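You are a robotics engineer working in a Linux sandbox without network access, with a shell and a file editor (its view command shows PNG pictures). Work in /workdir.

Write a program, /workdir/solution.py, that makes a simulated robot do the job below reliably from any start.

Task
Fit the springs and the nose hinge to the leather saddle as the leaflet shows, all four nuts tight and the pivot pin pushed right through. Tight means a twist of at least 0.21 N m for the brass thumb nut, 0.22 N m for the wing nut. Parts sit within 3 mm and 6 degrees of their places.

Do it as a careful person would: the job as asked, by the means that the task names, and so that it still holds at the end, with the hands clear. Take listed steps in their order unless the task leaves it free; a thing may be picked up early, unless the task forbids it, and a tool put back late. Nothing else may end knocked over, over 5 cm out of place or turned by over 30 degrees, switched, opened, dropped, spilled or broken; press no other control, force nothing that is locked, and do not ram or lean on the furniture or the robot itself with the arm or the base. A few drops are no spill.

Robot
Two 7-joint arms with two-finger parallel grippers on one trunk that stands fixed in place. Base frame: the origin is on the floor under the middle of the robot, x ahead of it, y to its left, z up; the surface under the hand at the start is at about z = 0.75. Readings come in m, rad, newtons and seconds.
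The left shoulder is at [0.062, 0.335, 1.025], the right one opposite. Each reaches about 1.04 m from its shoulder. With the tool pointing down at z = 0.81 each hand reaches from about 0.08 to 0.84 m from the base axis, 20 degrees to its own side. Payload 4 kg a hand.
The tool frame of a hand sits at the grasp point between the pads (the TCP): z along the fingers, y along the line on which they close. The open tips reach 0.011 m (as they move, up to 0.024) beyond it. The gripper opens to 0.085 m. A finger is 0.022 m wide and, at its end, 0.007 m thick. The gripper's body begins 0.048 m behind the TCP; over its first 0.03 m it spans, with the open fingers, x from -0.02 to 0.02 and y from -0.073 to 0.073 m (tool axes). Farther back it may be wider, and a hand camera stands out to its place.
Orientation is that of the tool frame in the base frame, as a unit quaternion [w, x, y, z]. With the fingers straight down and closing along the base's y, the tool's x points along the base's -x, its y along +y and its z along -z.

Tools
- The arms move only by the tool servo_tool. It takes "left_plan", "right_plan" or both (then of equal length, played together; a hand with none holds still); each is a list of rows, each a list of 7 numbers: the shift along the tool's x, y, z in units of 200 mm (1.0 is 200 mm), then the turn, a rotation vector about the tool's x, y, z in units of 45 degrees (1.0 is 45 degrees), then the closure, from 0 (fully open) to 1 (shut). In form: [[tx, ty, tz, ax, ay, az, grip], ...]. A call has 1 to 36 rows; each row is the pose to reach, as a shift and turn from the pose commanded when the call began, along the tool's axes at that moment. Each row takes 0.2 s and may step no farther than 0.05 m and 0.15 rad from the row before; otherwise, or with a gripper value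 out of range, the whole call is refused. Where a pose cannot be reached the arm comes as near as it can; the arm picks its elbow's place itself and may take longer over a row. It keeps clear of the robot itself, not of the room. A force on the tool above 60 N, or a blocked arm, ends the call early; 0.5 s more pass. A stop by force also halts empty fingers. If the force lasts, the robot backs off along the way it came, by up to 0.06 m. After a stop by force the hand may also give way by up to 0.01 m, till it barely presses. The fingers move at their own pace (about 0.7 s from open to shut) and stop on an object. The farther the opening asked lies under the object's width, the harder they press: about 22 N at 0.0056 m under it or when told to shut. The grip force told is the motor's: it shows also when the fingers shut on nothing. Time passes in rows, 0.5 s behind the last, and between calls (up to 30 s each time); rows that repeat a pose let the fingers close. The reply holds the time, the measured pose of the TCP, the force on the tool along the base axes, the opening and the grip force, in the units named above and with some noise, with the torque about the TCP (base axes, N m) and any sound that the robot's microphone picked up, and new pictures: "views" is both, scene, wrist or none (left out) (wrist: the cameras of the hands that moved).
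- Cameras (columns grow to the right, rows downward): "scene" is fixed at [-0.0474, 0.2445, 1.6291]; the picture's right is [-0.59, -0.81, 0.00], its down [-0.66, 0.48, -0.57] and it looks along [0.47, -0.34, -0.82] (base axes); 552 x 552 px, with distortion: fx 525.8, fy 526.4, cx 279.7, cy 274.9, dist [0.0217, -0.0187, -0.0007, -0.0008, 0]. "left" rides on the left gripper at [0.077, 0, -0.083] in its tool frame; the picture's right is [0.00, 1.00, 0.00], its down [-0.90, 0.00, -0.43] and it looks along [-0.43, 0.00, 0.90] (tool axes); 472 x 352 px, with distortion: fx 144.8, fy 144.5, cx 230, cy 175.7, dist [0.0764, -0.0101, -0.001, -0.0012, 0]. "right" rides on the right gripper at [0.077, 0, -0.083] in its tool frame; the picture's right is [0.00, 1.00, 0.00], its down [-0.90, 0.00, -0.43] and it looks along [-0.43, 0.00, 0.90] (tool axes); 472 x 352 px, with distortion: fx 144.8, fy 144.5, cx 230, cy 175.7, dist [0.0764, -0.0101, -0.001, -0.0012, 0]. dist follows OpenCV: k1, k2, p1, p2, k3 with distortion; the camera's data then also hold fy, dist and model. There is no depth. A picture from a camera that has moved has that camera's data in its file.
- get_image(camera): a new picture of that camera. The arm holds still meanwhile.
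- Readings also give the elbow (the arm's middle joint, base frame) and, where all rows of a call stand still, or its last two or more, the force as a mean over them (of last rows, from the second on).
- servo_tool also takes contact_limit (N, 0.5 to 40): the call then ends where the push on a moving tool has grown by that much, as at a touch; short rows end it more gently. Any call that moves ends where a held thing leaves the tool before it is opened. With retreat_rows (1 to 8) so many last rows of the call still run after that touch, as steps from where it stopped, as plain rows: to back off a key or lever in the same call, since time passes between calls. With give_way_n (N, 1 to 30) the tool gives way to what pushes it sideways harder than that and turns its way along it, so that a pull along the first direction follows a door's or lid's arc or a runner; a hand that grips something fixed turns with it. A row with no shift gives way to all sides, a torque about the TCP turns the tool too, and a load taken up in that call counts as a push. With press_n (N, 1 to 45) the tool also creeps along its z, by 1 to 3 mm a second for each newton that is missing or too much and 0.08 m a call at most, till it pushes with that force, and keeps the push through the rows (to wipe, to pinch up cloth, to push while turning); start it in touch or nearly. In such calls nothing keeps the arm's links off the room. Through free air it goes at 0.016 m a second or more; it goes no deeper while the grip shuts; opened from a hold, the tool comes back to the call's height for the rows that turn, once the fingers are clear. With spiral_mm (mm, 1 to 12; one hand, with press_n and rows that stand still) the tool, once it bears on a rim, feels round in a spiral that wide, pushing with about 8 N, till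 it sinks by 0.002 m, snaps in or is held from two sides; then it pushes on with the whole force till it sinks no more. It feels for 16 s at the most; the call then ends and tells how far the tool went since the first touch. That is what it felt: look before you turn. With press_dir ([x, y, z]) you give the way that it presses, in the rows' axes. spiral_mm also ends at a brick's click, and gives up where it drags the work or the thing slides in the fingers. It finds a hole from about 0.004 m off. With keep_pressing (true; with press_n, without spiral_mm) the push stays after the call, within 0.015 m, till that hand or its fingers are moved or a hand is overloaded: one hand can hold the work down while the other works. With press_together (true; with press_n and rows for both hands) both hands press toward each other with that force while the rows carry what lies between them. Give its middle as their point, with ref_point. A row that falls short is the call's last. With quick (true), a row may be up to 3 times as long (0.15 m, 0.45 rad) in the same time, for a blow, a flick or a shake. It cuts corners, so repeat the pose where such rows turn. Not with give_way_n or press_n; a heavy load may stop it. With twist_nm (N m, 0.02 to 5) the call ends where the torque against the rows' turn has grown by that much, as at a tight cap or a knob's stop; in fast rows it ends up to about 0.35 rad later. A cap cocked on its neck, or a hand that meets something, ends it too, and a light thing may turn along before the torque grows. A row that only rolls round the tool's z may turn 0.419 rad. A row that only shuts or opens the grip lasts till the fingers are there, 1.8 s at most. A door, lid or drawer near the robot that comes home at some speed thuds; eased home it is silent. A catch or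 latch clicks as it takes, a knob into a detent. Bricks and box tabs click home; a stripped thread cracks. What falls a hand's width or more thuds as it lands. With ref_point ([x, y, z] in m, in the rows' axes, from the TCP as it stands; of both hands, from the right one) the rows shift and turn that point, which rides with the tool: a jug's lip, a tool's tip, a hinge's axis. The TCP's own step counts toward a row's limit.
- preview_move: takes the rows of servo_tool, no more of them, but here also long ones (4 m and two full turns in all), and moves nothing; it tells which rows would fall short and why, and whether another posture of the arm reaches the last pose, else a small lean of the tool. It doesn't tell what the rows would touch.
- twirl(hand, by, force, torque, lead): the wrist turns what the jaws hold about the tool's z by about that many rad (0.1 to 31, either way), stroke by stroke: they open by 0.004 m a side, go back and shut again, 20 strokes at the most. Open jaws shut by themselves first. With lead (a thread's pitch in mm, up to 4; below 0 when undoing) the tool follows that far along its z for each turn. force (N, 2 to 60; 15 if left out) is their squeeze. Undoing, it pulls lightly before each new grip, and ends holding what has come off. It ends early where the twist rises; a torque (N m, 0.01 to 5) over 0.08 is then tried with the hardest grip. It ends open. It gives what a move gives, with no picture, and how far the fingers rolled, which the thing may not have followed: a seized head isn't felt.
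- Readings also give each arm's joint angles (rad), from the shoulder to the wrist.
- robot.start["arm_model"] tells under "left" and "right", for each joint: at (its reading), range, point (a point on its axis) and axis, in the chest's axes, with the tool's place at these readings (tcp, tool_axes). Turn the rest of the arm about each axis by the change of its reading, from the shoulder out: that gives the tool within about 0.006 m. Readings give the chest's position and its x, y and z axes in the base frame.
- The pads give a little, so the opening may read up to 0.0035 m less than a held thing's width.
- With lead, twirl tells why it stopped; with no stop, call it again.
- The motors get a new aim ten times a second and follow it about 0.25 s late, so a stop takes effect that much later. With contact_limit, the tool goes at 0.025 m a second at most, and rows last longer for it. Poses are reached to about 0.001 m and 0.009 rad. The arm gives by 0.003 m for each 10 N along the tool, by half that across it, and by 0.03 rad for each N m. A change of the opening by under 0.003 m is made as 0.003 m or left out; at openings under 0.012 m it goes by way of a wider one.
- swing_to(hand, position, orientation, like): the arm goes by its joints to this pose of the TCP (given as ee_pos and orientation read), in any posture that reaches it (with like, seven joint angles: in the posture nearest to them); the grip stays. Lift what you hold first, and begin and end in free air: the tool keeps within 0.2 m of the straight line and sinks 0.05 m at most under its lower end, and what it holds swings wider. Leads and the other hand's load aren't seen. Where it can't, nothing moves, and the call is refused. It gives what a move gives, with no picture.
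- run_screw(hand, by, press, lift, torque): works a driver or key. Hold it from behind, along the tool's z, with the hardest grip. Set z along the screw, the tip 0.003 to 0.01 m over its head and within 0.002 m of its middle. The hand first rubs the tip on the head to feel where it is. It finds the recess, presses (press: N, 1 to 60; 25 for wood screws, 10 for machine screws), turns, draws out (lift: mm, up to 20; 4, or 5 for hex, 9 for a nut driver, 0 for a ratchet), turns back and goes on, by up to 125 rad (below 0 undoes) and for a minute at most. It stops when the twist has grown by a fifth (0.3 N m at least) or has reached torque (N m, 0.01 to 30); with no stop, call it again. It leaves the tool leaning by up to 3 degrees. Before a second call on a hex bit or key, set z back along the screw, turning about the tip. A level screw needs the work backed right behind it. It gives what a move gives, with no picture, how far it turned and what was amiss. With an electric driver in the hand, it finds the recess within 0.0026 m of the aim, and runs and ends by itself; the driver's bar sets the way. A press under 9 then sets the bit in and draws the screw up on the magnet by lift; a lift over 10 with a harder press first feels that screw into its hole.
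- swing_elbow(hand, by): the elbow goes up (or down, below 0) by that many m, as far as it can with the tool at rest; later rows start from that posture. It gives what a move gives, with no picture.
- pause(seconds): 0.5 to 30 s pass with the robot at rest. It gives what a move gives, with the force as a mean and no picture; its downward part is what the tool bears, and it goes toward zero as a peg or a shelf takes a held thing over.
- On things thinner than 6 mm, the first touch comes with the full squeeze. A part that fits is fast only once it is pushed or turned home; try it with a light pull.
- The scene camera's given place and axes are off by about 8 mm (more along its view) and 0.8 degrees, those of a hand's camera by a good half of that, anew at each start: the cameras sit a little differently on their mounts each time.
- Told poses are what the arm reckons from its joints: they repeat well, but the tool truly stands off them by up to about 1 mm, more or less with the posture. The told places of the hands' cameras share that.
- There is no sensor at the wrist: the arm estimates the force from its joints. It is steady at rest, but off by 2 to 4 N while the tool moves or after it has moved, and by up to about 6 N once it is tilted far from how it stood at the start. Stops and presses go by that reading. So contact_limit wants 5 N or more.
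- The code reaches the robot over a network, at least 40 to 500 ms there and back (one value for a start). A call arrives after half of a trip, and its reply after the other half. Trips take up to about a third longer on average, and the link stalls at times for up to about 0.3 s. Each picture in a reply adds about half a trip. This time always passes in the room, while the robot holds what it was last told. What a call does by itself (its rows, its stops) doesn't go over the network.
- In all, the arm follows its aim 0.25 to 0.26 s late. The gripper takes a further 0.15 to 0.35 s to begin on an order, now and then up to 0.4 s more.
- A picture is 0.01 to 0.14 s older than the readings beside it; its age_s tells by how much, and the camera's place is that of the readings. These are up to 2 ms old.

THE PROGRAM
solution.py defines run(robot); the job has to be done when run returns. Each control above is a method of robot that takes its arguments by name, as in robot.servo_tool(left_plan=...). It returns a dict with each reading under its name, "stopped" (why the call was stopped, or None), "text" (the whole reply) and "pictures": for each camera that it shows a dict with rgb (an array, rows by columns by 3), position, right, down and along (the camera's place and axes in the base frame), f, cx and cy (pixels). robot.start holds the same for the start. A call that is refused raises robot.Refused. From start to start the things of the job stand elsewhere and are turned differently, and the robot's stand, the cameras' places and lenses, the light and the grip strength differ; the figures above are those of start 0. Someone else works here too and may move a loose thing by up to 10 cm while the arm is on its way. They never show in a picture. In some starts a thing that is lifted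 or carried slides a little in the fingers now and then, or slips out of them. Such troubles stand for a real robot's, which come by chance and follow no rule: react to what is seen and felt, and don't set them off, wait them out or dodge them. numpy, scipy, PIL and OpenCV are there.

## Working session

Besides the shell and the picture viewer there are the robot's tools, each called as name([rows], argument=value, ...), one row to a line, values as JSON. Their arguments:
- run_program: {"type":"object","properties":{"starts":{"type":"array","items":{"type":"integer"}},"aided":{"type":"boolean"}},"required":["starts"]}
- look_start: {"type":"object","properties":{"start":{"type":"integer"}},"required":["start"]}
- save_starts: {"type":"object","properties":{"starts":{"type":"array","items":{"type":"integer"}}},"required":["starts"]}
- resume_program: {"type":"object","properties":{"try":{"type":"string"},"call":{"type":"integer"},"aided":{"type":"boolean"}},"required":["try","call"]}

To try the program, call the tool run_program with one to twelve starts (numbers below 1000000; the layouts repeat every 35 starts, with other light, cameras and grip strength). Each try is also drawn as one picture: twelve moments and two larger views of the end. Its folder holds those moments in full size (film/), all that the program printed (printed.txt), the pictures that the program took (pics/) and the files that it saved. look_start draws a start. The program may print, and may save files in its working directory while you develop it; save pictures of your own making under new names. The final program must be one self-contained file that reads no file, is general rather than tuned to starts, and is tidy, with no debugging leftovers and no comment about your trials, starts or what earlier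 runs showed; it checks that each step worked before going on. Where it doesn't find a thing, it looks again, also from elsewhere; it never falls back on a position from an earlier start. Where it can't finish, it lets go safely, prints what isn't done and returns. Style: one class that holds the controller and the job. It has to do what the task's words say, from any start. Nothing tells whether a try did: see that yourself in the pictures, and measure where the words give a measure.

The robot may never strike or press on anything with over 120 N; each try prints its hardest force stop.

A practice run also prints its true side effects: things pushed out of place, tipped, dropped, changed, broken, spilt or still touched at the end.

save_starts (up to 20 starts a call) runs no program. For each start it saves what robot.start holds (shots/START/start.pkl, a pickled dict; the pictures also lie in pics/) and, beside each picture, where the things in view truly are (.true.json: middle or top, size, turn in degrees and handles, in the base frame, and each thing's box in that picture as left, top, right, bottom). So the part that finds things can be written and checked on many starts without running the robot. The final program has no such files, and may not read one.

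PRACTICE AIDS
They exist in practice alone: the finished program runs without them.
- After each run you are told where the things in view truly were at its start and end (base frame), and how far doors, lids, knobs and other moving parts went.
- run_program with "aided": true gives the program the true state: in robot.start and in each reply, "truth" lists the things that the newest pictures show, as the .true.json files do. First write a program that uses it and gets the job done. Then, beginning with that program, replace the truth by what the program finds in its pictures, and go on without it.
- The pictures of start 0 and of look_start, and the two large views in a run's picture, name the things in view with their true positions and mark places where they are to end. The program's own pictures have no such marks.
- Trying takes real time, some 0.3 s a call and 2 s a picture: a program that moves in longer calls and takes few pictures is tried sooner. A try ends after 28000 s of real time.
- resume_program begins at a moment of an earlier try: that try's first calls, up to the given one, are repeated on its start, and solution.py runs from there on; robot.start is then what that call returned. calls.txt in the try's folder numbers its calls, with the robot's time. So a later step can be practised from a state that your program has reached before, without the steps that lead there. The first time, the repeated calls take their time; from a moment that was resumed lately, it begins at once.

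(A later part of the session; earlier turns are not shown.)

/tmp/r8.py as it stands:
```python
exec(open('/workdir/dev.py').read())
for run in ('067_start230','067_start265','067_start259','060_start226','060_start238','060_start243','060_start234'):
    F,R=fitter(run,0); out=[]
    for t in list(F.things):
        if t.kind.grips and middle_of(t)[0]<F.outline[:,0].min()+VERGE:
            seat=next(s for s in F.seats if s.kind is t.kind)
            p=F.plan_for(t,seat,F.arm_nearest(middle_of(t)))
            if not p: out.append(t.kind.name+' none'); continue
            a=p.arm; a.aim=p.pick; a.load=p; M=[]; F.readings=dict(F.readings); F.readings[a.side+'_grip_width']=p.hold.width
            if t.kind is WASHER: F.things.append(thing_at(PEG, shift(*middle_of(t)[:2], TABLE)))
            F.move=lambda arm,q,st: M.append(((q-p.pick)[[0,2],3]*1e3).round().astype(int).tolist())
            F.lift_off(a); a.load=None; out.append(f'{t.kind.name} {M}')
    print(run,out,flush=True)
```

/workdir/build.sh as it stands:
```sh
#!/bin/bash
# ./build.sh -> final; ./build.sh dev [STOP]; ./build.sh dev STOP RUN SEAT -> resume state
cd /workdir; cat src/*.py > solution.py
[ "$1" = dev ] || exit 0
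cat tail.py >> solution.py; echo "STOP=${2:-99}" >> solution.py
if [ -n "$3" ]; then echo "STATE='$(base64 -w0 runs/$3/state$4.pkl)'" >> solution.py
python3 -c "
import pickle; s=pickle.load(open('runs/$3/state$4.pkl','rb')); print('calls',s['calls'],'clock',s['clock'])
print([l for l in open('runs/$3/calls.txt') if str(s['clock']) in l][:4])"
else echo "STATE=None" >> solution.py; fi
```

```bash
cd /workdir && sed -i 's/seat=next(s for s in F.seats if s.kind is t.kind)/st_=next(s for s in F.seats if s.kind is t.kind)/; s/F.plan_for(t,seat,/F.plan_for(t,st_,/' /tmp/r8.py && timeout 500 python3 /tmp/r8.py; cat src/f_job.py
```

```text
067_start230 ['wing nut [[0, 8], [67, 35]]']
067_start265 ['wing nut [[0, 8], [71, 35]]']
067_start259 ['wing nut [[0, 0], [66, 35]]', 'spring cup [[0, 12], [39, 35]]', 'spacer [[0, 16], [55, 35]]']
060_start226 ['leather washer [[0, 8], [2, 35]]', 'leather washer [[0, 8], [1, 35]]', 'spacer [[0, 35], [76, 35]]', 'spacer [[0, 0], [26, 35]]']
060_start238 ['leather washer [[0, 12], [5, 35]]', 'leather washer [[0, 12], [4, 35]]', 'cross bar [[0, 0], [5, 35]]', 'spacer [[0, 50], [69, 50]]']
060_start243 ['spring cup [[0, 8], [57, 35]]', 'pivot block [[0, 0], [58, 35]]', 'wing nut [[0, 0], [26, 35]]']
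060_start234 ['leather washer [[0, 8], [1, 35]]', 'leather washer [[0, 8], [6, 35]]', 'pivot block [[0, 0], [66, 35]]', 'wing nut [[0, 8], [33, 35]]']


# ---------------------------------------------------------------- the job

SURVEY = [(-90, 20, -130), (-50, -10, -40), (-70, 50, 60), (-170, 210, 90), (30, 230, 90), (30, 430, 90), (-170, 430, 90)]
CLOSE_UPS = [(-80, 60), (-80, -60), (0, 0)]
PECKS = [0 * X] + [apply(turn(Z, degrees), ring * MM * X) for ring in (1, 2, 3) for degrees in range(0, 360, 60 // ring)]
ATTEMPTS, SEARCHES = 26, 5


class SaddleFitter:
    """Drives both arms through the leaflet. A step that goes wrong raises RuntimeError and is then tried anew."""

    def __init__(self, robot):
        self.robot, self.readings = robot, robot.start
        self.setbacks = (RuntimeError, ValueError, robot.Refused)
        self.seats, self.things, self.decoys, self.outline = leaflet_steps(), [], [], None
        self.arms = [Record(**vars(arm_figures(robot.start, side)), opening=FULL_OPENING, load=None, parked=False,
                            slipping=False, mount=np.eye(4), grey=np.ones(3), saddle=None) for side in SIDES]
        for arm in self.arms:
            arm.aim = self.measured(arm)

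    # ------------------------------------------------------------ single moves

    def reading(self, arm, name):
        return np.array(self.readings[f'{arm.side}_{name}'])

    def joints(self, arm):
        return np.degrees(self.reading(arm, 'joint angles')) * arm.signs

    def measured(self, arm):
        pose = shift(self.reading(arm, 'ee_pos'))
        pose[:3, :3] = Rotation.from_quat(np.roll(self.reading(arm, 'orientation'), -1)).as_matrix()
        return pose

    def take_in(self, arm, reply, aim):
        """Notes a reply and the pose that the hand now holds; returns whether the call ran to its end."""
        self.readings, arm.parked = reply, False
        give = 8 + 0.5 * np.linalg.norm(self.reading(arm, 'contact_force'))
        astray = np.abs(step_between(aim, self.measured(arm))).max() > give
        arm.aim = self.measured(arm) if reply['stopped'] or astray else aim
        arm.slipping = 'left the tool' in (reply['stopped'] or '')
        if arm.slipping:
            self.readings = self.robot.pause(seconds=1)
        if arm.load and self.reading(arm, 'grip_width') < 2 * MM:
            part, arm.load = arm.load.part, None
            part.pose, part.lost = shift(*arm.aim[:2, 3], TABLE), True
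            raise RuntimeError(f'the {part.kind.name} slipped out of the fingers')
        if astray and not reply['stopped']:
            raise RuntimeError(f'the {arm.side} hand did not get where it was sent')
        return not reply['stopped']

    def play(self, arm, steps, openings, **limits):
        rows = [[*(step / [200, 200, 200, 45, 45, 45]).tolist(), float(np.clip(1 - opening / FULL_OPENING, 0, 1))]
                for step, opening in zip(np.array(steps), openings)]
        reply = self.robot.servo_tool(**{f'{arm.side}_plan': rows}, **limits)
        begin, arm.opening = arm.aim, openings[-1]
        arrived = self.take_in(arm, reply, begin @ nudge(steps[-1]))
        if "on the row's line" in (reply['stopped'] or ''):
            way = steps[-1][:3]
            arm.aim = begin @ nudge(steps[-1] * (step_between(begin, arm.aim)[:3] @ way) / max(way @ way, 1e-6))
        return arrived

    def glide(self, arm, step, stride=45, sweep=8, **limits):
        """Makes a step in even rows of at most stride mm and sweep degrees; returns whether nothing stopped it."""
        begin, step = arm.aim, np.array(step, float)
        count = int(np.ceil(max(np.linalg.norm(step[:3]) / stride, np.linalg.norm(step[3:]) / sweep, 1)))
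        for done in range(0, count, 36):
            steps = [np.r_[step_between(arm.aim, begin @ nudge(step * i / count))[:3], step[3:] * (i - done) / count]
                     for i in range(done + 1, min(done + 36, count) + 1)]
            if not self.play(arm, steps, [arm.opening] * len(steps), **limits):
                return False
        return True

    def move(self, arm, pose, stride=20):
        while np.abs(step := step_between(arm.aim, pose)).max() > 0.05 and not self.glide(arm, step, stride):
            if not arm.slipping:
                raise RuntimeError(f'the {arm.side} hand was stopped on its way')

    def push(self, arm, pose, stride=1, stops=30):
        """Feels the way to a pose in a straight line, going on after stops that give way; returns how far short it stays."""
        way, short = unit(pose[:3, 3] - arm.aim[:3, 3]), np.inf
        for _ in range(stops):
            arrived = self.glide(arm, step_between(arm.aim, pose), stride, contact_limit=5)
            before, short = short, (pose[:3, 3] - self.measured(arm)[:3, 3]) @ way
            if arrived or before - short < 0.3 * MM:
                break
        return short

    def peck(self, arm, above, below):
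        """A push from one pose to another. Stops let the hand creep aside, so its aim is first drawn to its reading."""
        self.move(arm, above, 5)
        arm.aim = arm.aim @ nudge(step_between(arm.aim, self.measured(arm)) / 2)
        return self.push(arm, below)

    def set_opening(self, arm, opening):
        if opening != arm.opening:
            self.play(arm, np.zeros((1, 6)), [opening])
        return self.reading(arm, 'grip_width')

    def roll(self, arm, pose, sense, sweep=23, **limits):
        """Turns the hand about its own axis, in one sense, to the bearing and the height of a pose."""
        change = inverse(arm.aim) @ pose
        degrees = (sense * heading(change[:, 0]) + 55) % 360 - 55
        return degrees < 1 or self.glide(arm, [0, 0, change[2, 3] / MM, 0, 0, sense * degrees], sweep=sweep, **limits)

    def ask_swing(self, arm, joints, pose):
        orientation = np.roll(Rotation.from_matrix(pose[:3, :3]).as_quat(), 1)
        try:
            return self.robot.swing_to(hand=arm.side, position=pose[:3, 3].tolist(), orientation=orientation.tolist(),
                                       like=np.radians(joints * arm.signs).tolist())
        except self.robot.Refused:
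            return None

    def turn_joints(self, arm, joints, pose, splits=3):
        """Goes evenly by the joints, in stages where the curve is too wide for one call; returns whether it got there."""
        reply = None if splits and is_wide(arm, self.joints(arm), joints) else self.ask_swing(arm, joints, pose)
        if reply is None:
            halfway = (self.joints(arm) + joints) / 2
            return (splits > 0 and self.turn_joints(arm, halfway, tool_at(arm, halfway), splits - 1)
                    and self.turn_joints(arm, joints, pose, splits - 1))
        if self.take_in(arm, reply, pose):
            return True
        if arm.slipping:
            return self.turn_joints(arm, joints, pose, splits)
        raise RuntimeError(f'the {arm.side} arm was stopped on its way')

    # ------------------------------------------------------------ getting about

    def scene(self, arm, *but):
        """Everything on the table, where this arm knows it to be."""
        but = [id(thing) for thing in (*but, arm.load and arm.load.part)]
        fitted = [(SADDLE, np.eye(4))] + [(seat.kind, seat.pose) for seat in self.seats if seat.filled]
        return ([thing for thing in self.things if id(thing) not in but and not thing.lost]
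                + [Record(kind=part_kind, pose=arm.saddle @ pose, loose=False) for part_kind, pose in fitted])

    def is_clear(self, arm, path, points, margin):
        return all(room_round(pose, self.reading(arm, 'grip_width'), points, arm.load) > margin for pose in path)

    def travel(self, arm, pose, roll_room=0):
        """Takes the hand to a pose; where there is no direct way, the hand is held plumb in between."""
        if self.swing(arm, pose, roll_room):
            return
        for each in (arm.aim, pose):
            between = reachable(arm, raised(plumb(each), TABLE + 0.25 - each[2, 3]))
            if between is not None:
                self.swing(arm, between)
        if not self.swing(arm, pose, roll_room):
            raise RuntimeError(f'the {arm.side} arm finds no free way')

    def swing(self, arm, pose, roll_room=0):
        """Takes the hand to a pose on the lowest way that clears everything; returns whether there was one."""
        points, step = cloud_of(self.scene(arm)), step_between(arm.aim, pose)
        if (np.linalg.norm(step[:3]) < 200 and np.linalg.norm(step[3:]) < 25 and not roll_room
                and self.is_clear(arm, line(arm.aim, pose, 8), points, 0.02)):
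            self.move(arm, pose)
            return True
        for level in np.arange(min(arm.aim[2, 3], pose[2, 3]), TABLE + 0.45, 0.025):
            begin, end = at_level(arm, arm.aim, level), at_level(arm, pose, level, roll_room)
            goal = posture(arm, end, roll_room)
            if goal is None or not self.is_clear(arm, [begin, *line(begin, end, 16)], points, 0.03):
                continue
            self.move(arm, begin, 30)
            path = [tool_at(arm, each) for each in np.linspace(self.joints(arm), goal, 40)]
            wrist_flips = goal[5] * self.joints(arm)[5] < 0
            if not self.is_clear(arm, path, points, 0.045 if wrist_flips else 0.024):
                continue
            if not self.turn_joints(arm, goal, end):
                return False
            self.move(arm, pose, 12)
            return True
        return False

    def park(self, arm):
        if not arm.parked:
            self.travel(arm, tool_pose([0.33, 0.58 * SIDES[arm.side], TABLE + 0.27], 90 * SIDES[arm.side]))
            arm.parked = True

    def make_room_for(self, arm):
        for other in self.arms:
            if other is not arm:
                self.park(other)

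    # ------------------------------------------------------------ looking

    def look(self, arm):
        picture = self.robot.get_image(camera=arm.side)['pictures'][arm.side]
        arm.view = hand_view(picture, arm, self.measured(arm), self.reading(arm, 'grip_width'))
        return arm.view

    def look_from(self, arm, poses):
        """Pictures from the given tool poses, or from as near above them as there is room."""
        self.make_room_for(arm)
        points, views = cloud_of(self.scene(arm)), []
        for pose in poses:
            options = (reachable(arm, raised(pose, lift)) for lift in np.arange(0, 0.25, 0.02))
            pose = next((each for each in options
                         if each is not None and room_round(each, FULL_OPENING, points) > 0.032), None)
            if pose is not None:
                self.travel(arm, pose)
                self.play(arm, np.zeros((1, 6)), [FULL_OPENING])
                views.append(self.look(arm))
        if not views:
            raise RuntimeError(f'the {arm.side} hand finds no place to look from')
        return views

    def look_at(self, arm, point, height=0.1, spin=0):
        yaw = heading(point - arm.shoulder) + spin
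        return self.look_from(arm, [tool_pose(point + height * Z, yaw) @ shift(x * MM, y * MM, 0) for x, y in CLOSE_UPS])

    def look_over(self, arm, stations, spin=0):
        side = SIDES[arm.side]
        eyes = [tool_pose([x * MM, y * MM * side, 0.225], (yaw + spin) * side) for x, y, yaw in stations]
        return self.look_from(arm, [arm.saddle @ eye @ shift(-0.077 * X) for eye in eyes])

    def learn_camera(self, arm):
        """Finds how the hand's camera sits and where the saddle is; returns the pictures taken for that."""
        for spin in (0, 30, -30):
            views = self.look_over(arm, SURVEY[:3], spin)
            outcome = calibrate(views, arm.saddle) or calibrate(views, rough_saddle(views))
            if outcome:
                arm.mount, arm.saddle = outcome
                arm.grey = colour_cast(views, arm.saddle)
                return [hand_view(view.picture, arm, view.tool, view.opening) for view in views]
        raise RuntimeError('the saddle is not to be seen')

    def survey(self):
        """Finds the saddle and all that lies round it."""
        views = [hand_view(self.robot.start['pictures'][arm.side], arm, arm.aim, FULL_OPENING) for arm in self.arms]
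        saddle, views = rough_saddle(views), []
        for arm in self.arms:
            arm.saddle = saddle
        for arm in self.arms:
            views += self.learn_camera(arm) + self.look_over(arm, SURVEY[3:])
        self.take_stock(views)
        for spin in (30, -30):
            if sum(thing.kind in (LEAFLET, BOARD) for thing in self.things) < 3:
                self.survey_again(spin)
        self.outline = cv2.convexHull(np.float32(cloud_of(self.scene(self.arms[0]))[1:, :2]))[:, 0]

    def take_stock(self, views):
        """Keeps the loose things that are still in their places, and seeks the others on the table and on the saddle."""
        wanted = [LEAFLET, BOARD, BOARD] + [seat.kind for seat in self.seats if not seat.filled]
        earlier, self.things = self.things, [thing for thing in self.things if thing.kind is PEG]
        for thing in earlier:
            near = best_views(views, middle_of(thing)) or views
            if thing.kind in wanted and not thing.lost and fit(thing.kind, thing.pose, near, [2] * 6).score > 0.25:
                wanted.remove(thing.kind)
                self.things.append(thing)
        known, (x, y) = self.scene(self.arms[0]), self.arms[0].saddle[:2, 3]
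        found = search_all(views, (x - 0.35, x + 0.3, y - 0.6, y + 0.6), wanted, known + self.decoys, on_saddle=bool(earlier))
        self.decoys = self.decoys if found else []
        self.things += [thing_at(each.kind, each.pose) for each in found]
        boards = [thing for thing in self.things if thing.kind is BOARD]
        if boards:
            self.things.append(thing_at(RAILS, find_rails(views, boards).pose))

    def survey_again(self, spin):
        views = []
        for arm in self.arms:
            views += self.look_over(arm, SURVEY[:1], spin)
            self.track_saddle(arm, views[-1])
            views += self.look_over(arm, SURVEY[1:], spin)
        self.take_stock(views)

    def track_saddle(self, arm, view):
        """Brings the saddle's pose up to date; a hand that sees too little of it looks again from higher up."""
        before, saddle = arm.saddle, refine_saddle(view, arm.saddle)
        if saddle is None:
< truncated lines 277-453 >
...elf.reading(arm, 'grip_width')
        inward, points = self.outline[:, 0].min() + VERGE - start[0, 3], cloud_of(self.scene(arm), start[:3, 3])
        for lift in np.r_[0:20:4, 20:90:15] * MM if inward > 0 else []:
            begin, end = shift(lift * out) @ start, shift(inward * X + max(lift, 0.035) * out) @ start
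            if posture(arm, end) is not None and all(
                    room_round(pose, width, points, arm.load) > min(0.3 * (pose - start)[2, 3], 0.012)
                    for pose in line(begin, end, 8)):
                self.move(arm, begin, 7)
                return self.move(arm, end, 7)
        self.move(arm, shift(0.035 * out) @ start, 7)

    def let_go(self, arm):
        load, arm.load = arm.load, None
        self.set_opening(arm, load.hold.width + 8 * MM)
        self.move(arm, shift(0.03 * way_out(arm.aim)) @ arm.aim, 10)

    def check_load(self, arm, view):
        """Notes where a part has slid in the fingers."""
        load = arm.load
        if load.hold.sure:
            pose = view.tool @ inverse(load.grasp)
            seen = part_in_hand(load.part.kind, pose, view)
            if seen is not None:
                load.grasp = inverse(seen) @ view.tool

    def put_down(self, arm, goal):
        load = arm.load
        self.travel(arm, raised(goal @ load.grasp, 0.03))
        self.check_load(arm, self.look(arm))
        self.move(arm, raised(goal @ load.grasp, 0.02), 10)
        short = self.push(arm, raised(goal @ load.grasp, -8 * MM))
        load.part.pose = raised(goal, short - 8 * MM)
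        self.let_go(arm)

    def lay_aside(self, arm):
        """Puts a held part down on a free spot, or else back where it was taken."""
        load, others = arm.load, self.scene(arm)
        load.seat, origin = None, load.pick @ inverse(load.ideal)
        spots = free_spots(load.part.kind, others, self.outline, [arm], arm.aim[:3, 3])
        goals = [goal for attitude in (load.goal, origin) for goal in resting_goals(load.part.kind, attitude, spots)]
        _, goal, _ = best_goal(load, with_turning(goals, arm.aim, load.grasp), surroundings(others, None))
        self.put_down(arm, origin if goal is None else goal)

    def insert(self, arm, seat, goal):
        """Feels a held part into its seat, trying to all sides where it is blocked.

        A part that is well in and goes no farther has most likely slid in the fingers; a picture has to tell.
        """
        load = arm.load
        beyond, leeway = (4 * MM, 2 * MM) if seat.kind is PIN else (0, 2 * MM) if load.fall else (2 * MM, 1.8 * MM)
        well_in = min(seat.length - 8 * MM, load.fall + (40 if seat.kind is SPRING else 10) * MM)
        height, times_in = seat.length + HOVER - 3 * MM, 0
        for offset in PECKS:
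            above, below = (goal @ shift(offset + each * Z) @ load.grasp for each in (height + 3 * MM, load.fall - beyond))
            short = self.peck(arm, above, below) - beyond
            height = load.fall + short
            times_in += height < well_in
            if short < leeway or times_in == 7 and seat.kind is not PIN:
                return
            self.move(arm, shift(3 * MM * goal[:3, 2]) @ arm.aim, 5)
        self.move(arm, goal @ shift((height + 3 * MM) * Z) @ load.grasp, 5)
        self.move(arm, goal @ shift((seat.length + HOVER) * Z) @ load.grasp, 5)
        raise RuntimeError(f'the {seat.name} does not go in')

    def fit_part(self, arm):
        """Brings the held part over its seat, measures both again, puts it in and checks the outcome."""
        load = arm.load
        seat, place = load.seat, inverse(arm.saddle) @ load.goal
        hover = place @ shift((seat.length + HOVER) * Z)
        for _ in range(3):
            self.travel(arm, arm.saddle @ hover @ load.grasp, ROLL_ROOM if seat.twist else 0)
            view = self.look(arm)
            self.check_load(arm, view)
            self.track_saddle(arm, view)
            if np.abs(step_between(arm.aim, arm.saddle @ hover @ load.grasp)).max() < 12:
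                break
        else:
            raise RuntimeError('the saddle or the part does not stay in its place')
        if self.reading(arm, 'grip_width') < load.hold.width - 4 * MM:
            raise RuntimeError(f'the {seat.kind.name} has turned in the fingers')
        if np.linalg.norm(step_between(load.ideal, load.grasp)[:3]) > 12:
            raise RuntimeError(f'the {seat.kind.name} has slid to the fingertips')
        goal, seat.arm, seat.part, seat.grasp = arm.saddle @ place, arm, load.part, load.ideal
        if seat.twist:
            self.find_thread(arm, seat, goal)
            self.note_filled(seat)
            return self.tighten(arm, seat, self.start_nut(arm, seat, goal) @ seat.grasp)
        self.insert(arm, seat, goal)
        if seat.kind is HINGE:
            self.wedge_hinge(arm, goal)
        load.part.pose = goal
        self.let_go(arm)
        self.confirm(seat)

    def confirm(self, seat):
        """Takes a seat for filled if a picture bears that out; the pin is first pushed home."""
        if seat.kind is PIN:
            self.push_pin(seat.arm, seat.part.pose)
        if self.is_seated(seat.arm, seat, [self.look(seat.arm)]):
            self.note_filled(seat)

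    def note_filled(self, seat):
        self.things = [thing for thing in self.things if thing is not seat.part]
        seat.filled, seat.done, self.decoys = True, not seat.twist, []

    def note_open(self, seat):
        seat.filled, seat.part.pose = False, seat.arm.saddle @ seat.pose
        self.things.append(seat.part)

    def wedge_hinge(self, arm, goal):
        """The hinge is nose-heavy; drawn toward the nose, its holes catch on the studs and it stays level."""
        self.move(arm, raised(arm.aim, MM))
        self.move(arm, shift(-1.8 * MM * goal[:3, 0]) @ arm.aim)
        self.move(arm, raised(arm.aim, -MM))

    def push_pin(self, arm, goal):
        """Pushes the pin right through, with the side of the shut fingers on its head."""
        head = apply(goal, PIN.corners[:, 2].max() * Z)
        home = tool_pose(head, heading(-goal[:, 2])) @ shift(-PAD_HALF_WIDTH, 0, 5 * MM - tip_reach(0))
        behind = home @ shift(-0.015 * X)
        self.travel(arm, raised(behind, 0.035))
        self.set_opening(arm, 0)
        if self.push(arm, behind, 2, stops=3) < 2 * MM:
            self.push(arm, home @ shift(3 * MM * X), stops=3)
            self.move(arm, arm.aim @ shift(-4 * MM * X))
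        self.move(arm, raised(arm.aim, 0.035), 10)

    def secure_pin(self, seat):
        """Work on the saddle can shake the pin back a little, so it gets another push."""
        self.look_at_seat(seat)
        self.note_open(seat)
        self.confirm(seat)

    # ------------------------------------------------------------ nuts

    def find_thread(self, arm, seat, goal):
        """Feels a held nut onto its stud: there it sinks lower than where its rim meets the stud's end."""
        load, top = arm.load, -np.inf
        beside = 3.5 * MM * load.grasp[:3, 1]
        for offset in [beside, *PECKS]:
            above, below = (goal @ shift(offset + (seat.length + each * MM) * Z) @ load.grasp for each in (4, -7))
            height = self.peck(arm, above, below)
            top = max(top, height)
            if MM < height < top - 1.2 * MM:
                return
            self.move(arm, above, 5)
        raise RuntimeError(f'the {seat.name} does not find the thread')

    def start_nut(self, arm, seat, goal):
        """Gives a nut that sits on its stud a first turn and lets go; returns the pose it then has."""
        grasp, arm.load = arm.load.grasp, None
        nut = raised(arm.aim @ inverse(grasp), -0.7 * MM)
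        poses = [screwed(nut, degrees) for degrees in np.linspace(0, FIRST_TURN, 32)]
        try:
            for half in (poses[:16], poses[16:]):
                self.play(arm, [step_between(arm.aim, pose @ grasp) for pose in half], [0] * len(half))
        finally:
            self.set_opening(arm, STROKES[seat.kind.name][1])
        seat.to_go = seat.length - 2 * MM - PITCH * FIRST_TURN / 360
        return shift(0.7 * MM * Z + seat.kind.middle[2] * (Z - goal[:3, 2])) @ poses[-1]

    def tighten(self, arm, seat, pose):
        """Runs a started nut down, stroke by stroke, from the tool pose at which its last turn ended."""
        stroke, opening = STROKES[seat.kind.name]
        while not seat.done and seat.to_go > (-1 if seat.kind is THUMB_NUT else -5) * MM:
            self.move(arm, rolled_like(pose, arm.aim))
            self.roll(arm, pose @ turn(Z, -stroke), -1)
            try:
                if abs(self.set_opening(arm, 0) - seat.kind.grips[0].width) > 5 * MM:
                    raise RuntimeError(f'the fingers lost the {seat.name}')
                pose = raised(pose, -np.clip(seat.to_go, 0, PITCH * stroke / 360))
                seat.to_go -= PITCH * stroke / 360
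                seat.done = self.turn_nut(arm, seat, pose)
            finally:
                self.set_opening(arm, opening)
        if seat.kind is THUMB_NUT:
            seat.done = self.pinch_tight(arm, seat, pose)
        if not seat.done:
            raise RuntimeError(f'the {seat.name} does not get tight')
        self.move(arm, raised(arm.aim, 0.035), 10)

    def turn_nut(self, arm, seat, pose):
        """One stroke; returns whether it ended with the nut tight."""
        for _ in range(4):
            if self.roll(arm, pose, 1, 23 if seat.to_go > MM else 6, twist_nm=0.35):
                return False
            if seat.to_go < 2 * MM and (seat.kind is THUMB_NUT or self.wrench(arm)):
                return seat.kind is WING_NUT
        raise RuntimeError(f'the {seat.name} binds on its way down')

    def regain_nut(self, seat):
        """Finds a started nut on its stud again, and goes on with it."""
        arm, views = seat.arm, self.look_at_seat(seat)
        goal = arm.saddle @ seat.pose
        seen = max((fit(seat.kind, goal @ turn(Z, spin) @ shift(share * seat.length * Z), views, (1, 1, 3, 1, 1, 10))
                    for spin in range(0, 180, 20) for share in (0, 0.4, 0.8)), key=score_of)
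        if seen.score < 0.15:
            self.note_open(seat)
            seat.part.lost = True
            raise RuntimeError(f'the {seat.name} has come off')
        change = inverse(goal) @ seen.pose
        seat.to_go = max(change[2, 3], 0)
        nut = leant_to(arm, goal @ shift(seat.to_go * Z) @ turn(Z, heading(change[:, 0])))
        poses = [nut @ turn(Z, spin) @ seat.grasp for spin in range(0, 360, seat.kind.period or 15)]
        stroke, opening = STROKES[seat.kind.name]
        pose = min(poses, key=lambda pose: np.inf if (joints := posture(arm, pose, stroke)) is None else abs(joints[4]))
        self.travel(arm, raised(pose, 0.035), stroke)
        self.set_opening(arm, opening)
        if self.push(arm, pose, 2) > 2 * MM:
            raise RuntimeError(f'the fingers met something beside the {seat.name}')
        self.roll(arm, pose @ turn(Z, stroke), 1)
        self.tighten(arm, seat, pose @ turn(Z, stroke))

    def wrench(self, arm):
        """Turns on in small steps; returns whether the twist at rest rose well over what is asked."""
        for _ in range(16):
            self.play(arm, np.tile([0, 0, 0, 0, 0, 3.0], (3, 1)), [0] * 3)
            if self.reading(arm, 'moment')[2] > 0.55:
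                return True
        return False

    def pinch_tight(self, arm, seat, pose):
        """Turns a seated round nut as hard as the pads can; returns whether that is more than is asked."""
        for torque in (1.45 * seat.twist, 1.2 * seat.twist, 1.05 * seat.twist):
            self.move(arm, rolled_like(pose, arm.aim))
            self.readings = self.robot.twirl(hand=arm.side, by=3, force=60, torque=torque, lead=PITCH / MM)
            arm.aim, arm.opening = self.measured(arm), self.reading(arm, 'grip_width')
            if 'rose to the torque' in self.readings['text']:
                return True
        return False

    # ------------------------------------------------------------ the whole

    def withdraw(self):
        """Frees and lifts both hands after a setback."""
        for arm in self.arms:
            try:
                if abs(self.joints(arm)[6]) > arm.limits[6] - 3:
                    self.glide(arm, [0, 0, 0, 0, 0, -15 * np.sign(self.joints(arm)[6])])
                if arm.aim[2, 3] < TABLE + 0.2:
                    self.move(arm, shift(0.03 * way_out(arm.aim)) @ arm.aim, 10)
                if arm.load:
                    self.lay_aside(arm)
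            except self.setbacks as setback:
                print(f'While withdrawing: {setback}.')

    def advance(self, seat, attempt):
        """One step toward having a seat done."""
        spin = (0, 0, 30, -30)[attempt % 4]
        for arm in self.arms:
            if arm.load:
                self.lay_aside(arm)
        if seat.filled:
            return self.regain_nut(seat) if seat.twist else self.secure_pin(seat)
        if seat.part and not seat.twist and self.is_seated(seat.arm, seat, self.look_at_seat(seat, spin)):
            return self.note_filled(seat)
        if seat.kind is BLOCK and (seat.part or not seat.arm):
            seat.part = None
            self.measure_clevis(spin)
        seat.part = None
        parts = [thing for thing in self.things if thing.kind is seat.kind]
        if not parts:
            seat.searches += 1
            return self.survey_again(spin)
        place = (self.arms[0].saddle @ seat.pose)[:3, 3]
        part = min(parts, key=lambda part: (part.tries // 5, not part.tries, np.linalg.norm(middle_of(part) - place)))
        part.tries += 1
        plan = self.prepare(part, seat, spin)
        stubborn = len(part.failed_picks) >= 2 and part.kind not in PROPPED
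        if plan and not (stubborn and part.tries % 2):
            self.carry_out(plan)
        else:
            self.free_up(part, seat, spin)

    def fill(self, seat):
        seat.done = False
        for attempt in range(ATTEMPTS):
            try:
                self.advance(seat, attempt)
            except self.setbacks as setback:
                print(f'{seat.name}: {setback}.')
                self.withdraw()
            if seat.done:
                return
            if seat.searches > SEARCHES:
                break
        raise RuntimeError(f'the {seat.name} could not be fitted')

    def work(self):
        try:
            self.survey()
            for seat in self.seats + [seat for seat in self.seats if seat.kind is PIN]:
                self.fill(seat)
            for arm in self.arms:
                self.park(arm)
        except self.setbacks as setback:
            print(f'Giving up: {setback}.')
            self.withdraw()
        missing = [seat.name for seat in self.seats if not seat.done]
        print('Not done: ' + ', '.join(missing) + '.' if missing else 'All parts are fitted and all four nuts are tight.')


def run(robot):
    SaddleFitter(robot).work()
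```

```bash
cd /workdir && ./build.sh && python3 -c "import solution" && wc solution.py && grep -n "truth\|pickle\|open(" solution.py; cp -r src /tmp/src_068; free -m; df -h /workdir | tail -1
```

```text
  2110  14057 111704 solution.py
1912:    def note_open(self, seat):
1937:        self.note_open(seat)
2004:            self.note_open(seat)
               total        used        free      shared  buff/cache   available
Mem:            3984         416        3142          13         673        3568
Swap:              0           0           0
/dev/vda        252G  6.4G   75G   8% /
```

run_program(starts=[400,405,409,413,418,423,426,432])

```text
start 400: the program ran to its end; ended at 2685 s after 1071 calls; force stops 0; side effects: none; picture: runs/068_start400/film.png
truly, at the start (base frame, m): coil spring middle [0.64, 0.126, 0.794], turned 30.0 degrees; spring cup middle [0.495, 0.277, 0.767], turned -15.0 degrees; thick leather washer middle [0.49, 0.22, 0.77], turned -90.0 degrees; coil spring middle [0.731, 0.213, 0.784], turned -19.0 degrees; spring cup middle [0.34, 0.038, 0.757], turned 144.0 degrees; thick leather washer middle [0.49, 0.155, 0.77], turned -90.0 degrees; spring cross bar middle [0.57, -0.535, 0.772], turned -156.0 degrees; thick leather washer middle [0.425, 0.22, 0.77], turned -90.0 degrees; hinge spacer middle [0.611, 0.384, 0.755], turned 157.0 degrees; thick leather washer middle [0.425, 0.155, 0.77], turned -90.0 degrees; hinge spacer middle [0.651, 0.407, 0.755], turned -83.0 degrees; nose hinge middle [0.497, -0.402, 0.782], turned -92.0 degrees; pivot block middle [0.714, -0.384, 0.762], turned -76.0 degrees; pivot pin middle [0.634, -0.353, 0.78], turned -92.0 degrees; brass thumb nut middle [0.651,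 0.296, 0.767], turned 45.0 degrees; brass thumb nut middle [0.557, 0.297, 0.767], turned -90.0 degrees
truly, at the end (base frame, m): coil spring middle [0.604, -0.145, 0.833], turned -107.0 degrees; spring cup middle [0.606, 0.005, 0.868], turned -9.0 degrees; coil spring middle [0.606, 0.005, 0.833], turned -25.0 degrees; spring cup middle [0.604, -0.145, 0.868], turned -167.0 degrees; thick leather washer middle [0.526, -0.069, 0.799], turned -83.0 degrees; spring cross bar middle [0.605, -0.069, 0.897], turned -91.0 degrees; thick leather washer middle [0.471, -0.068, 0.799], turned -89.0 degrees; nose hinge middle [0.472, -0.068, 0.827], turned -92.0 degrees; pivot block middle [0.416, -0.067, 0.844], turned -91.0 degrees; pivot pin middle [0.416, -0.072, 0.828], turned -92.0 degrees; brass thumb nut middle [0.604, -0.145, 0.894], turned 139.0 degrees; brass thumb nut middle [0.606, 0.005, 0.894], turned -117.0 degrees; wing nut middle [0.527, -0.069, 0.828], turned -49.0 degrees; wing nut middle [0.471, -0.068, 0.828], turned -162.0 degrees; rib board middle [0.532, -0.393, 0.765], turned -92.0 degrees
wing nut on the rear nose stud: the wing nut seems to have moved.
wing nut on the rear nose stud: the wing nut is no longer where it was.
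All parts are fitted and all four nuts are tight.

start 405: the program ran to its end; ended at 2218 s after 1008 calls; force stops 0; side effects: none; picture: runs/068_start405/film.png
truly, at the start (base frame, m): coil spring middle [0.698, 0.088, 0.794], turned 54.0 degrees; spring cup middle [0.525, 0.32, 0.757], turned -7.0 degrees; thick leather washer middle [0.54, 0.17, 0.77], turned -90.0 degrees; coil spring middle [0.68, 0.194, 0.794], turned 53.0 degrees; spring cup middle [0.798, 0.022, 0.757], turned -101.0 degrees; thick leather washer middle [0.54, 0.105, 0.77], turned -90.0 degrees; spring cross bar middle [0.673, -0.551, 0.776], turned -148.0 degrees; thick leather washer middle [0.475, 0.17, 0.77], turned -90.0 degrees; hinge spacer middle [0.746, 0.159, 0.755], turned 1.0 degrees; thick leather washer middle [0.475, 0.105, 0.77], turned -90.0 degrees; hinge spacer middle [0.444, 0.041, 0.755], turned 138.0 degrees; nose hinge middle [0.509, -0.473, 0.782], turned -85.0 degrees; pivot block middle [0.544, -0.523, 0.787], turned 137.0 degrees; pivot pin middle [0.639, -0.408, 0.78], turned -85.0 degrees; brass thumb nut middle [0.675, 0.247, 0.767], turned -90.0 degrees; brass thumb nut middle [0.607, 0.247, 0.767], turned -90.0 degrees
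truly, at the end (base frame, m): coil spring middle [0.655, -0.195, 0.833], turned -19.0 degrees; spring cup middle [0.656, -0.045, 0.868], turned -2.0 degrees; coil spring middle [0.657, -0.045, 0.833], turned 95.0 degrees; spring cup middle [0.655, -0.195, 0.868], turned -121.0 degrees; thick leather washer middle [0.578, -0.119, 0.799], turned -56.0 degrees; spring cross bar middle [0.656, -0.12, 0.897], turned -91.0 degrees; thick leather washer middle [0.521, -0.119, 0.799], turned -154.0 degrees; nose hinge middle [0.523, -0.119, 0.827], turned -91.0 degrees; pivot block middle [0.468, -0.118, 0.844], turned 89.0 degrees; pivot pin middle [0.467, -0.123, 0.828], turned -91.0 degrees; brass thumb nut middle [0.655, -0.195, 0.894], turned -25.0 degrees; brass thumb nut middle [0.656, -0.045, 0.894], turned 34.0 degrees; wing nut middle [0.577, -0.119, 0.828], turned 165.0 degrees; wing nut middle [0.521, -0.118, 0.828], turned -81.0 degrees; rib board middle [0.544, -0.459, 0.765], turned -86.0 degrees
wing nut on the rear nose stud: the fingers did not close properly on the wing nut.
spring on the left long stud: the spring slipped out of the fingers.
spring on the left long stud: the spring slipped out of the fingers.
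All parts are fitted and all four nuts are tight.

start 409: the program ran to its end; ended at 2032 s after 944 calls; force stops 0; side effects: none; picture: runs/068_start409/film.png
truly, at the start (base frame, m): coil spring middle [0.54, 0.287, 0.794], turned -169.0 degrees; spring cup middle [0.641, 0.24, 0.757], turned 4.0 degrees; thick leather washer middle [0.428, 0.252, 0.77], turned -86.0 degrees; coil spring middle [0.665, 0.303, 0.784], turned -82.0 degrees; spring cup middle [0.669, -0.055, 0.757], turned -97.0 degrees; thick leather washer middle [0.433, 0.188, 0.77], turned -86.0 degrees; spring cross bar middle [0.635, -0.43, 0.777], turned 122.0 degrees; thick leather washer middle [0.363, 0.248, 0.77], turned -86.0 degrees; hinge spacer middle [0.707, 0.428, 0.755], turned 22.0 degrees; thick leather washer middle [0.368, 0.183, 0.77], turned -86.0 degrees; hinge spacer middle [0.422, 0.289, 0.765], turned 5.0 degrees; nose hinge middle [0.473, -0.359, 0.782], turned -68.0 degrees; pivot block middle [0.301, -0.12, 0.777], turned -176.0 degrees; pivot pin middle [0.577, -0.259, 0.78], turned -68.0 degrees; brass thumb nut middle [0.557, 0.339, 0.767], turned -86.0 degrees; brass thumb nut middle [0.49, 0.334, 0.767], turned -86.0 degrees
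truly, at the end (base frame, m): coil spring middle [0.553, -0.095, 0.833], turned -166.0 degrees; spring cup middle [0.553, 0.055, 0.868], turned -2.0 degrees; coil spring middle [0.553, 0.055, 0.833], turned -75.0 degrees; spring cup middle [0.553, -0.095, 0.868], turned -90.0 degrees; thick leather washer middle [0.475, -0.02, 0.799], turned -85.0 degrees; spring cross bar middle [0.553, -0.02, 0.897], turned 90.0 degrees; thick leather washer middle [0.419, -0.02, 0.799], turned -130.0 degrees; nose hinge middle [0.421, -0.021, 0.827], turned -90.0 degrees; pivot block middle [0.365, -0.021, 0.844], turned 90.0 degrees; pivot pin middle [0.365, -0.026, 0.828], turned -90.0 degrees; brass thumb nut middle [0.553, 0.055, 0.894], turned 139.0 degrees; brass thumb nut middle [0.553, -0.095, 0.894], turned 179.0 degrees; wing nut middle [0.475, -0.02, 0.828], turned -3.0 degrees; wing nut middle [0.419, -0.02, 0.828], turned 39.0 degrees; rib board middle [0.501, -0.337, 0.765], turned -68.0 degrees; peg board middle [0.463, 0.26, 0.76], turned -86.0 degrees
All parts are fitted and all four nuts are tight.

start 413: the program ran to its end; ended at 2132 s after 922 calls; force stops 0; side effects: none; picture: runs/068_start413/film.png
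truly, at the start (base frame, m): coil spring middle [0.648, 0.12, 0.769], turned 11.0 degrees; spring cup middle [0.386, 0.332, 0.767], turned -31.0 degrees; thick leather washer middle [0.44, 0.27, 0.77], turned -90.0 degrees; coil spring middle [0.657, 0.213, 0.784], turned 90.0 degrees; spring cup middle [0.652, 0.461, 0.757], turned -78.0 degrees; thick leather washer middle [0.44, 0.205, 0.77], turned -90.0 degrees; spring cross bar middle [0.374, -0.42, 0.774], turned 101.0 degrees; thick leather washer middle [0.375, 0.27, 0.77], turned -90.0 degrees; hinge spacer middle [0.543, 0.174, 0.765], turned -118.0 degrees; thick leather washer middle [0.375, 0.205, 0.77], turned -90.0 degrees; hinge spacer middle [0.309, 0.188, 0.755], turned 124.0 degrees; nose hinge middle [0.454, -0.325, 0.782], turned -115.0 degrees; pivot block middle [0.56, -0.411, 0.787], turned -26.0 degrees; pivot pin middle [0.599, -0.332, 0.78], turned -115.0 degrees; brass thumb nut middle [0.575, 0.347, 0.767], turned -90.0 degrees; brass thumb nut middle [0.507, 0.347, 0.767], turned -90.0 degrees
truly, at the end (base frame, m): coil spring middle [0.555, -0.095, 0.833], turned -84.0 degrees; spring cup middle [0.554, -0.095, 0.868], turned -23.0 degrees; coil spring middle [0.556, 0.055, 0.833], turned 94.0 degrees; spring cup middle [0.555, 0.055, 0.868], turned -75.0 degrees; thick leather washer middle [0.476, -0.02, 0.799], turned -94.0 degrees; spring cross bar middle [0.555, -0.02, 0.897], turned 90.0 degrees; thick leather washer middle [0.421, -0.019, 0.799], turned -5.0 degrees; nose hinge middle [0.422, -0.02, 0.827], turned -91.0 degrees; pivot block middle [0.367, -0.019, 0.844], turned -91.0 degrees; pivot pin middle [0.366, -0.024, 0.828], turned -91.0 degrees; brass thumb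 nut middle [0.554, -0.095, 0.894], turned 124.0 degrees; brass thumb nut middle [0.555, 0.055, 0.894], turned 157.0 degrees; wing nut middle [0.421, -0.02, 0.828], turned 17.0 degrees; wing nut middle [0.477, -0.02, 0.828], turned -40.0 degrees; rib board middle [0.49, -0.33, 0.765], turned -115.0 degrees; peg board middle [0.475, 0.275, 0.76], turned -90.0 degrees
All parts are fitted and all four nuts are tight.

start 418: the program ran to its end; ended at 2156 s after 916 calls; force stops 0; side effects: none; picture: runs/068_start418/film.png
truly, at the start (base frame, m): coil spring middle [0.668, 0.163, 0.784], turned 177.0 degrees; spring cup middle [0.548, 0.241, 0.767], turned 57.0 degrees; thick leather washer middle [0.44, 0.22, 0.77], turned -90.0 degrees; coil spring middle [0.67, 0.248, 0.784], turned -163.0 degrees; spring cup middle [0.307, 0.277, 0.757], turned -90.0 degrees; thick leather washer middle [0.44, 0.155, 0.77], turned -90.0 degrees; spring cross bar middle [0.495, -0.54, 0.766], turned -169.0 degrees; thick leather washer middle [0.375, 0.22, 0.77], turned -90.0 degrees; hinge spacer middle [0.656, 0.102, 0.755], turned -17.0 degrees; thick leather washer middle [0.375, 0.155, 0.77], turned -90.0 degrees; hinge spacer middle [0.498, 0.406, 0.755], turned -94.0 degrees; nose hinge middle [0.484, -0.414, 0.782], turned -78.0 degrees; pivot block middle [0.308, -0.283, 0.777], turned 161.0 degrees; pivot pin middle [0.605, -0.333, 0.78], turned -78.0 degrees; brass thumb nut middle [0.575, 0.297, 0.767], turned -90.0 degrees; brass thumb nut middle [0.507, 0.297, 0.767], turned -90.0 degrees
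truly, at the end (base frame, m): coil spring middle [0.552, -0.144, 0.833], turned 150.0 degrees; spring cup middle [0.552, -0.144, 0.868], turned 57.0 degrees; coil spring middle [0.555, 0.005, 0.833], turned -165.0 degrees; spring cup middle [0.555, 0.005, 0.868], turned -85.0 degrees; thick leather washer middle [0.476, -0.068, 0.799], turned -140.0 degrees; spring cross bar middle [0.554, -0.069, 0.897], turned -91.0 degrees; nose hinge middle [0.421, -0.067, 0.827], turned -92.0 degrees; pivot block middle [0.366, -0.065, 0.844], turned 88.0 degrees; pivot pin middle [0.366, -0.07, 0.828], turned -92.0 degrees; brass thumb nut middle [0.552, -0.144, 0.894], turned 41.0 degrees; brass thumb nut middle [0.555, 0.006, 0.894], turned 113.0 degrees; wing nut middle [0.476, -0.068, 0.828], turned 138.0 degrees; wing nut middle [0.42, -0.067, 0.828], turned -165.0 degrees; rib board middle [0.516, -0.397, 0.765], turned -78.0 degrees
spring on the right long stud: the spring is no longer where it was.
All parts are fitted and all four nuts are tight.

start 423: the program ran to its end; ended at 2688 s after 1001 calls; force stops 0; side effects: none; picture: runs/068_start423/film.png
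truly, at the start (base frame, m): coil spring middle [0.744, 0.091, 0.784], turned -28.0 degrees; spring cup middle [0.562, 0.317, 0.757], turned -1.0 degrees; thick leather washer middle [0.468, 0.151, 0.77], turned -86.0 degrees; coil spring middle [0.712, 0.212, 0.784], turned 52.0 degrees; spring cup middle [0.366, 0.149, 0.767], turned 56.0 degrees; thick leather washer middle [0.473, 0.086, 0.77], turned -86.0 degrees; spring cross bar middle [0.72, -0.465, 0.774], turned 7.0 degrees; thick leather washer middle [0.403, 0.146, 0.77], turned -86.0 degrees; hinge spacer middle [0.375, 0.375, 0.755], turned -37.0 degrees; thick leather washer middle [0.408, 0.081, 0.77], turned -86.0 degrees; hinge spacer middle [0.589, 0.153, 0.765], turned -167.0 degrees; nose hinge middle [0.521, -0.537, 0.782], turned 135.0 degrees; pivot block middle [0.347, -0.202, 0.777], turned -128.0 degrees; pivot pin middle [0.646, -0.404, 0.78], turned -80.0 degrees; brass thumb nut middle [0.597, 0.238, 0.767], turned -86.0 degrees; brass thumb nut middle [0.543, 0.231, 0.767], turned -176.0 degrees
truly, at the end (base frame, m): spring cup middle [0.605, -0.045, 0.868], turned 1.0 degrees; coil spring middle [0.605, -0.045, 0.833], turned 53.0 degrees; spring cup middle [0.605, -0.195, 0.868], turned 146.0 degrees; thick leather washer middle [0.527, -0.12, 0.799], turned -69.0 degrees; spring cross bar middle [0.604, -0.12, 0.897], turned 90.0 degrees; thick leather washer middle [0.471, -0.118, 0.799], turned -51.0 degrees; nose hinge middle [0.472, -0.12, 0.827], turned -90.0 degrees; pivot block middle [0.417, -0.119, 0.844], turned 90.0 degrees; pivot pin middle [0.416, -0.124, 0.828], turned -90.0 degrees; brass thumb nut middle [0.605, -0.045, 0.894], turned -107.0 degrees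; brass thumb nut middle [0.604, -0.195, 0.894], turned 97.0 degrees; wing nut middle [0.527, -0.119, 0.828], turned -13.0 degrees; wing nut middle [0.471, -0.119, 0.828], turned 24.0 degrees; rib board middle [0.567, -0.464, 0.765], turned -81.0 degrees
wing nut on the front nose stud: the wing nut slipped out of the fingers.
thumb nut on the right long stud: the thumb nut slipped out of the fingers.
All parts are fitted and all four nuts are tight.

start 426: the program ran to its end; ended at 2667 s after 1095 calls; force stops 0; side effects: none; picture: runs/068_start426/film.png
truly, at the start (base frame, m): coil spring middle [0.813, 0.065, 0.784], turned -52.0 degrees; spring cup middle [0.553, 0.355, 0.757], turned -27.0 degrees; thick leather washer middle [0.59, 0.17, 0.77], turned -90.0 degrees; coil spring middle [0.819, 0.139, 0.784], turned -96.0 degrees; spring cup middle [0.647, 0.109, 0.767], turned -48.0 degrees; thick leather washer middle [0.59, 0.105, 0.77], turned -90.0 degrees; spring cross bar middle [0.759, -0.528, 0.77], turned -179.0 degrees; thick leather washer middle [0.525, 0.17, 0.77], turned -90.0 degrees; hinge spacer middle [0.757, 0.17, 0.765], turned -125.0 degrees; thick leather washer middle [0.525, 0.105, 0.77], turned -90.0 degrees; hinge spacer middle [0.441, -0.002, 0.755], turned -6.0 degrees; nose hinge middle [0.612, -0.409, 0.782], turned -91.0 degrees; pivot block middle [0.595, -0.566, 0.762], turned 7.0 degrees; pivot pin middle [0.747, -0.357, 0.78], turned -91.0 degrees; brass thumb nut middle [0.836, 0.267, 0.757], turned -23.0 degrees; brass thumb nut middle [0.657, 0.247, 0.767], turned -90.0 degrees
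truly, at the end (base frame, m): coil spring middle [0.703, -0.195, 0.833], turned -16.0 degrees; spring cup middle [0.706, -0.045, 0.868], turned 1.0 degrees; thick leather washer middle [0.703, -0.194, 0.878], turned -75.0 degrees; coil spring middle [0.706, -0.044, 0.833], turned -93.0 degrees; spring cup middle [0.703, -0.195, 0.868], turned -43.0 degrees; thick leather washer middle [0.626, -0.119, 0.799], turned -118.0 degrees; spring cross bar middle [0.705, -0.12, 0.897], turned -91.0 degrees; hinge spacer middle [0.571, -0.118, 0.807], turned -37.0 degrees; thick leather washer middle [0.571, -0.118, 0.799], turned -109.0 degrees; hinge spacer middle [0.626, -0.119, 0.807], turned -11.0 degrees; nose hinge middle [0.572, -0.118, 0.827], turned -92.0 degrees; pivot block middle [0.517, -0.117, 0.844], turned 89.0 degrees; pivot pin middle [0.516, -0.122, 0.828], turned -92.0 degrees; brass thumb nut middle [0.705, -0.045, 0.894], turned 34.0 degrees; brass thumb nut middle [0.703, -0.195, 0.894], turned -26.0 degrees; wing nut middle [0.626, -0.119, 0.828], turned -48.0 degrees
All parts are fitted and all four nuts are tight.

start 432: the program ran to its end; ended at 2637 s after 1103 calls; force stops 0; side effects: none; picture: runs/068_start432/film.png
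truly, at the start (base frame, m): coil spring middle [0.629, 0.083, 0.768], turned 27.0 degrees; spring cup middle [0.527, 0.422, 0.757], turned 63.0 degrees; thick leather washer middle [0.44, 0.22, 0.77], turned -90.0 degrees; coil spring middle [0.716, 0.163, 0.784], turned 17.0 degrees; spring cup middle [0.719, 0.259, 0.757], turned 8.0 degrees; thick leather washer middle [0.44, 0.155, 0.77], turned -90.0 degrees; spring cross bar middle [0.493, -0.521, 0.775], turned -141.0 degrees; thick leather washer middle [0.375, 0.22, 0.77], turned -90.0 degrees; hinge spacer middle [0.664, 0.418, 0.755], turned -169.0 degrees; thick leather washer middle [0.375, 0.155, 0.77], turned -90.0 degrees; hinge spacer middle [0.308, 0.158, 0.755], turned -25.0 degrees; nose hinge middle [0.481, -0.41, 0.782], turned -93.0 degrees; pivot block middle [0.605, -0.25, 0.777], turned 34.0 degrees; pivot pin middle [0.619, -0.364, 0.78], turned -93.0 degrees; brass thumb nut middle [0.575, 0.297, 0.767], turned -90.0 degrees; brass thumb nut middle [0.507, 0.297, 0.767], turned -90.0 degrees
truly, at the end (base frame, m): coil spring middle [0.555, 0.006, 0.833], turned 150.0 degrees; spring cup middle [0.555, 0.006, 0.868], turned 61.0 degrees; spring cup middle [0.553, -0.144, 0.868], turned 2.0 degrees; thick leather washer middle [0.477, -0.068, 0.799], turned -96.0 degrees; spring cross bar middle [0.555, -0.069, 0.897], turned -91.0 degrees; thick leather washer middle [0.555, 0.005, 0.878], turned -96.0 degrees; hinge spacer middle [0.421, -0.067, 0.807], turned -159.0 degrees; thick leather washer middle [0.42, -0.066, 0.799], turned 8.0 degrees; hinge spacer middle [0.476, -0.067, 0.807], turned -19.0 degrees; nose hinge middle [0.422, -0.067, 0.827], turned -92.0 degrees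; pivot block middle [0.366, -0.066, 0.844], turned 88.0 degrees; pivot pin middle [0.366, -0.071, 0.828], turned -92.0 degrees; brass thumb nut middle [0.553, -0.144, 0.894], turned 29.0 degrees; brass thumb nut middle [0.555, 0.006, 0.894], turned -117.0 degrees; wing nut middle [0.476, -0.068, 0.828], turned 4.0 degrees; wing nut middle [0.42, -0.067, 0.828], turned 20.0 degrees
spring on the right long stud: the spring is no longer where it was.
spring on the right long stud: the spring is nowhere near its last place.
spring on the left long stud: the spring is no longer where it was.
spring on the left long stud: the spring is nowhere near its last place.
All parts are fitted and all four nuts are tight.
```

```bash
cd /workdir; ls runs | tail -10; ls runs/068_start400 runs/068_start400/film; cat src/*.py | cmp - solution.py && echo same; for s in 400 405 409 413 418 423 426 432; do echo $s $(grep -c twirl runs/068_start$s/calls.txt); done; grep twirl runs/068_start400/calls.txt | cut -c1-400
```

```text
067_start300
067_start335
068_start400
068_start405
068_start409
068_start413
068_start418
068_start423
068_start426
068_start432
runs/068_start400:
calls.txt
film
film.png
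pics
printed.txt
solution.py

runs/068_start400/film:
00_0s.png
01_52s.png
02_146s.png
03_244s.png
04_391s.png
05_602s.png
06_976s.png
07_1217s.png
08_1500s.png
09_1855s.png
10_2291s.png
11_2685s.png
same
400 2
405 2
409 2
413 3
418 3
423 2
426 2
432 2
964 2402.5 s twirl
1046 2627.5 s twirl
```

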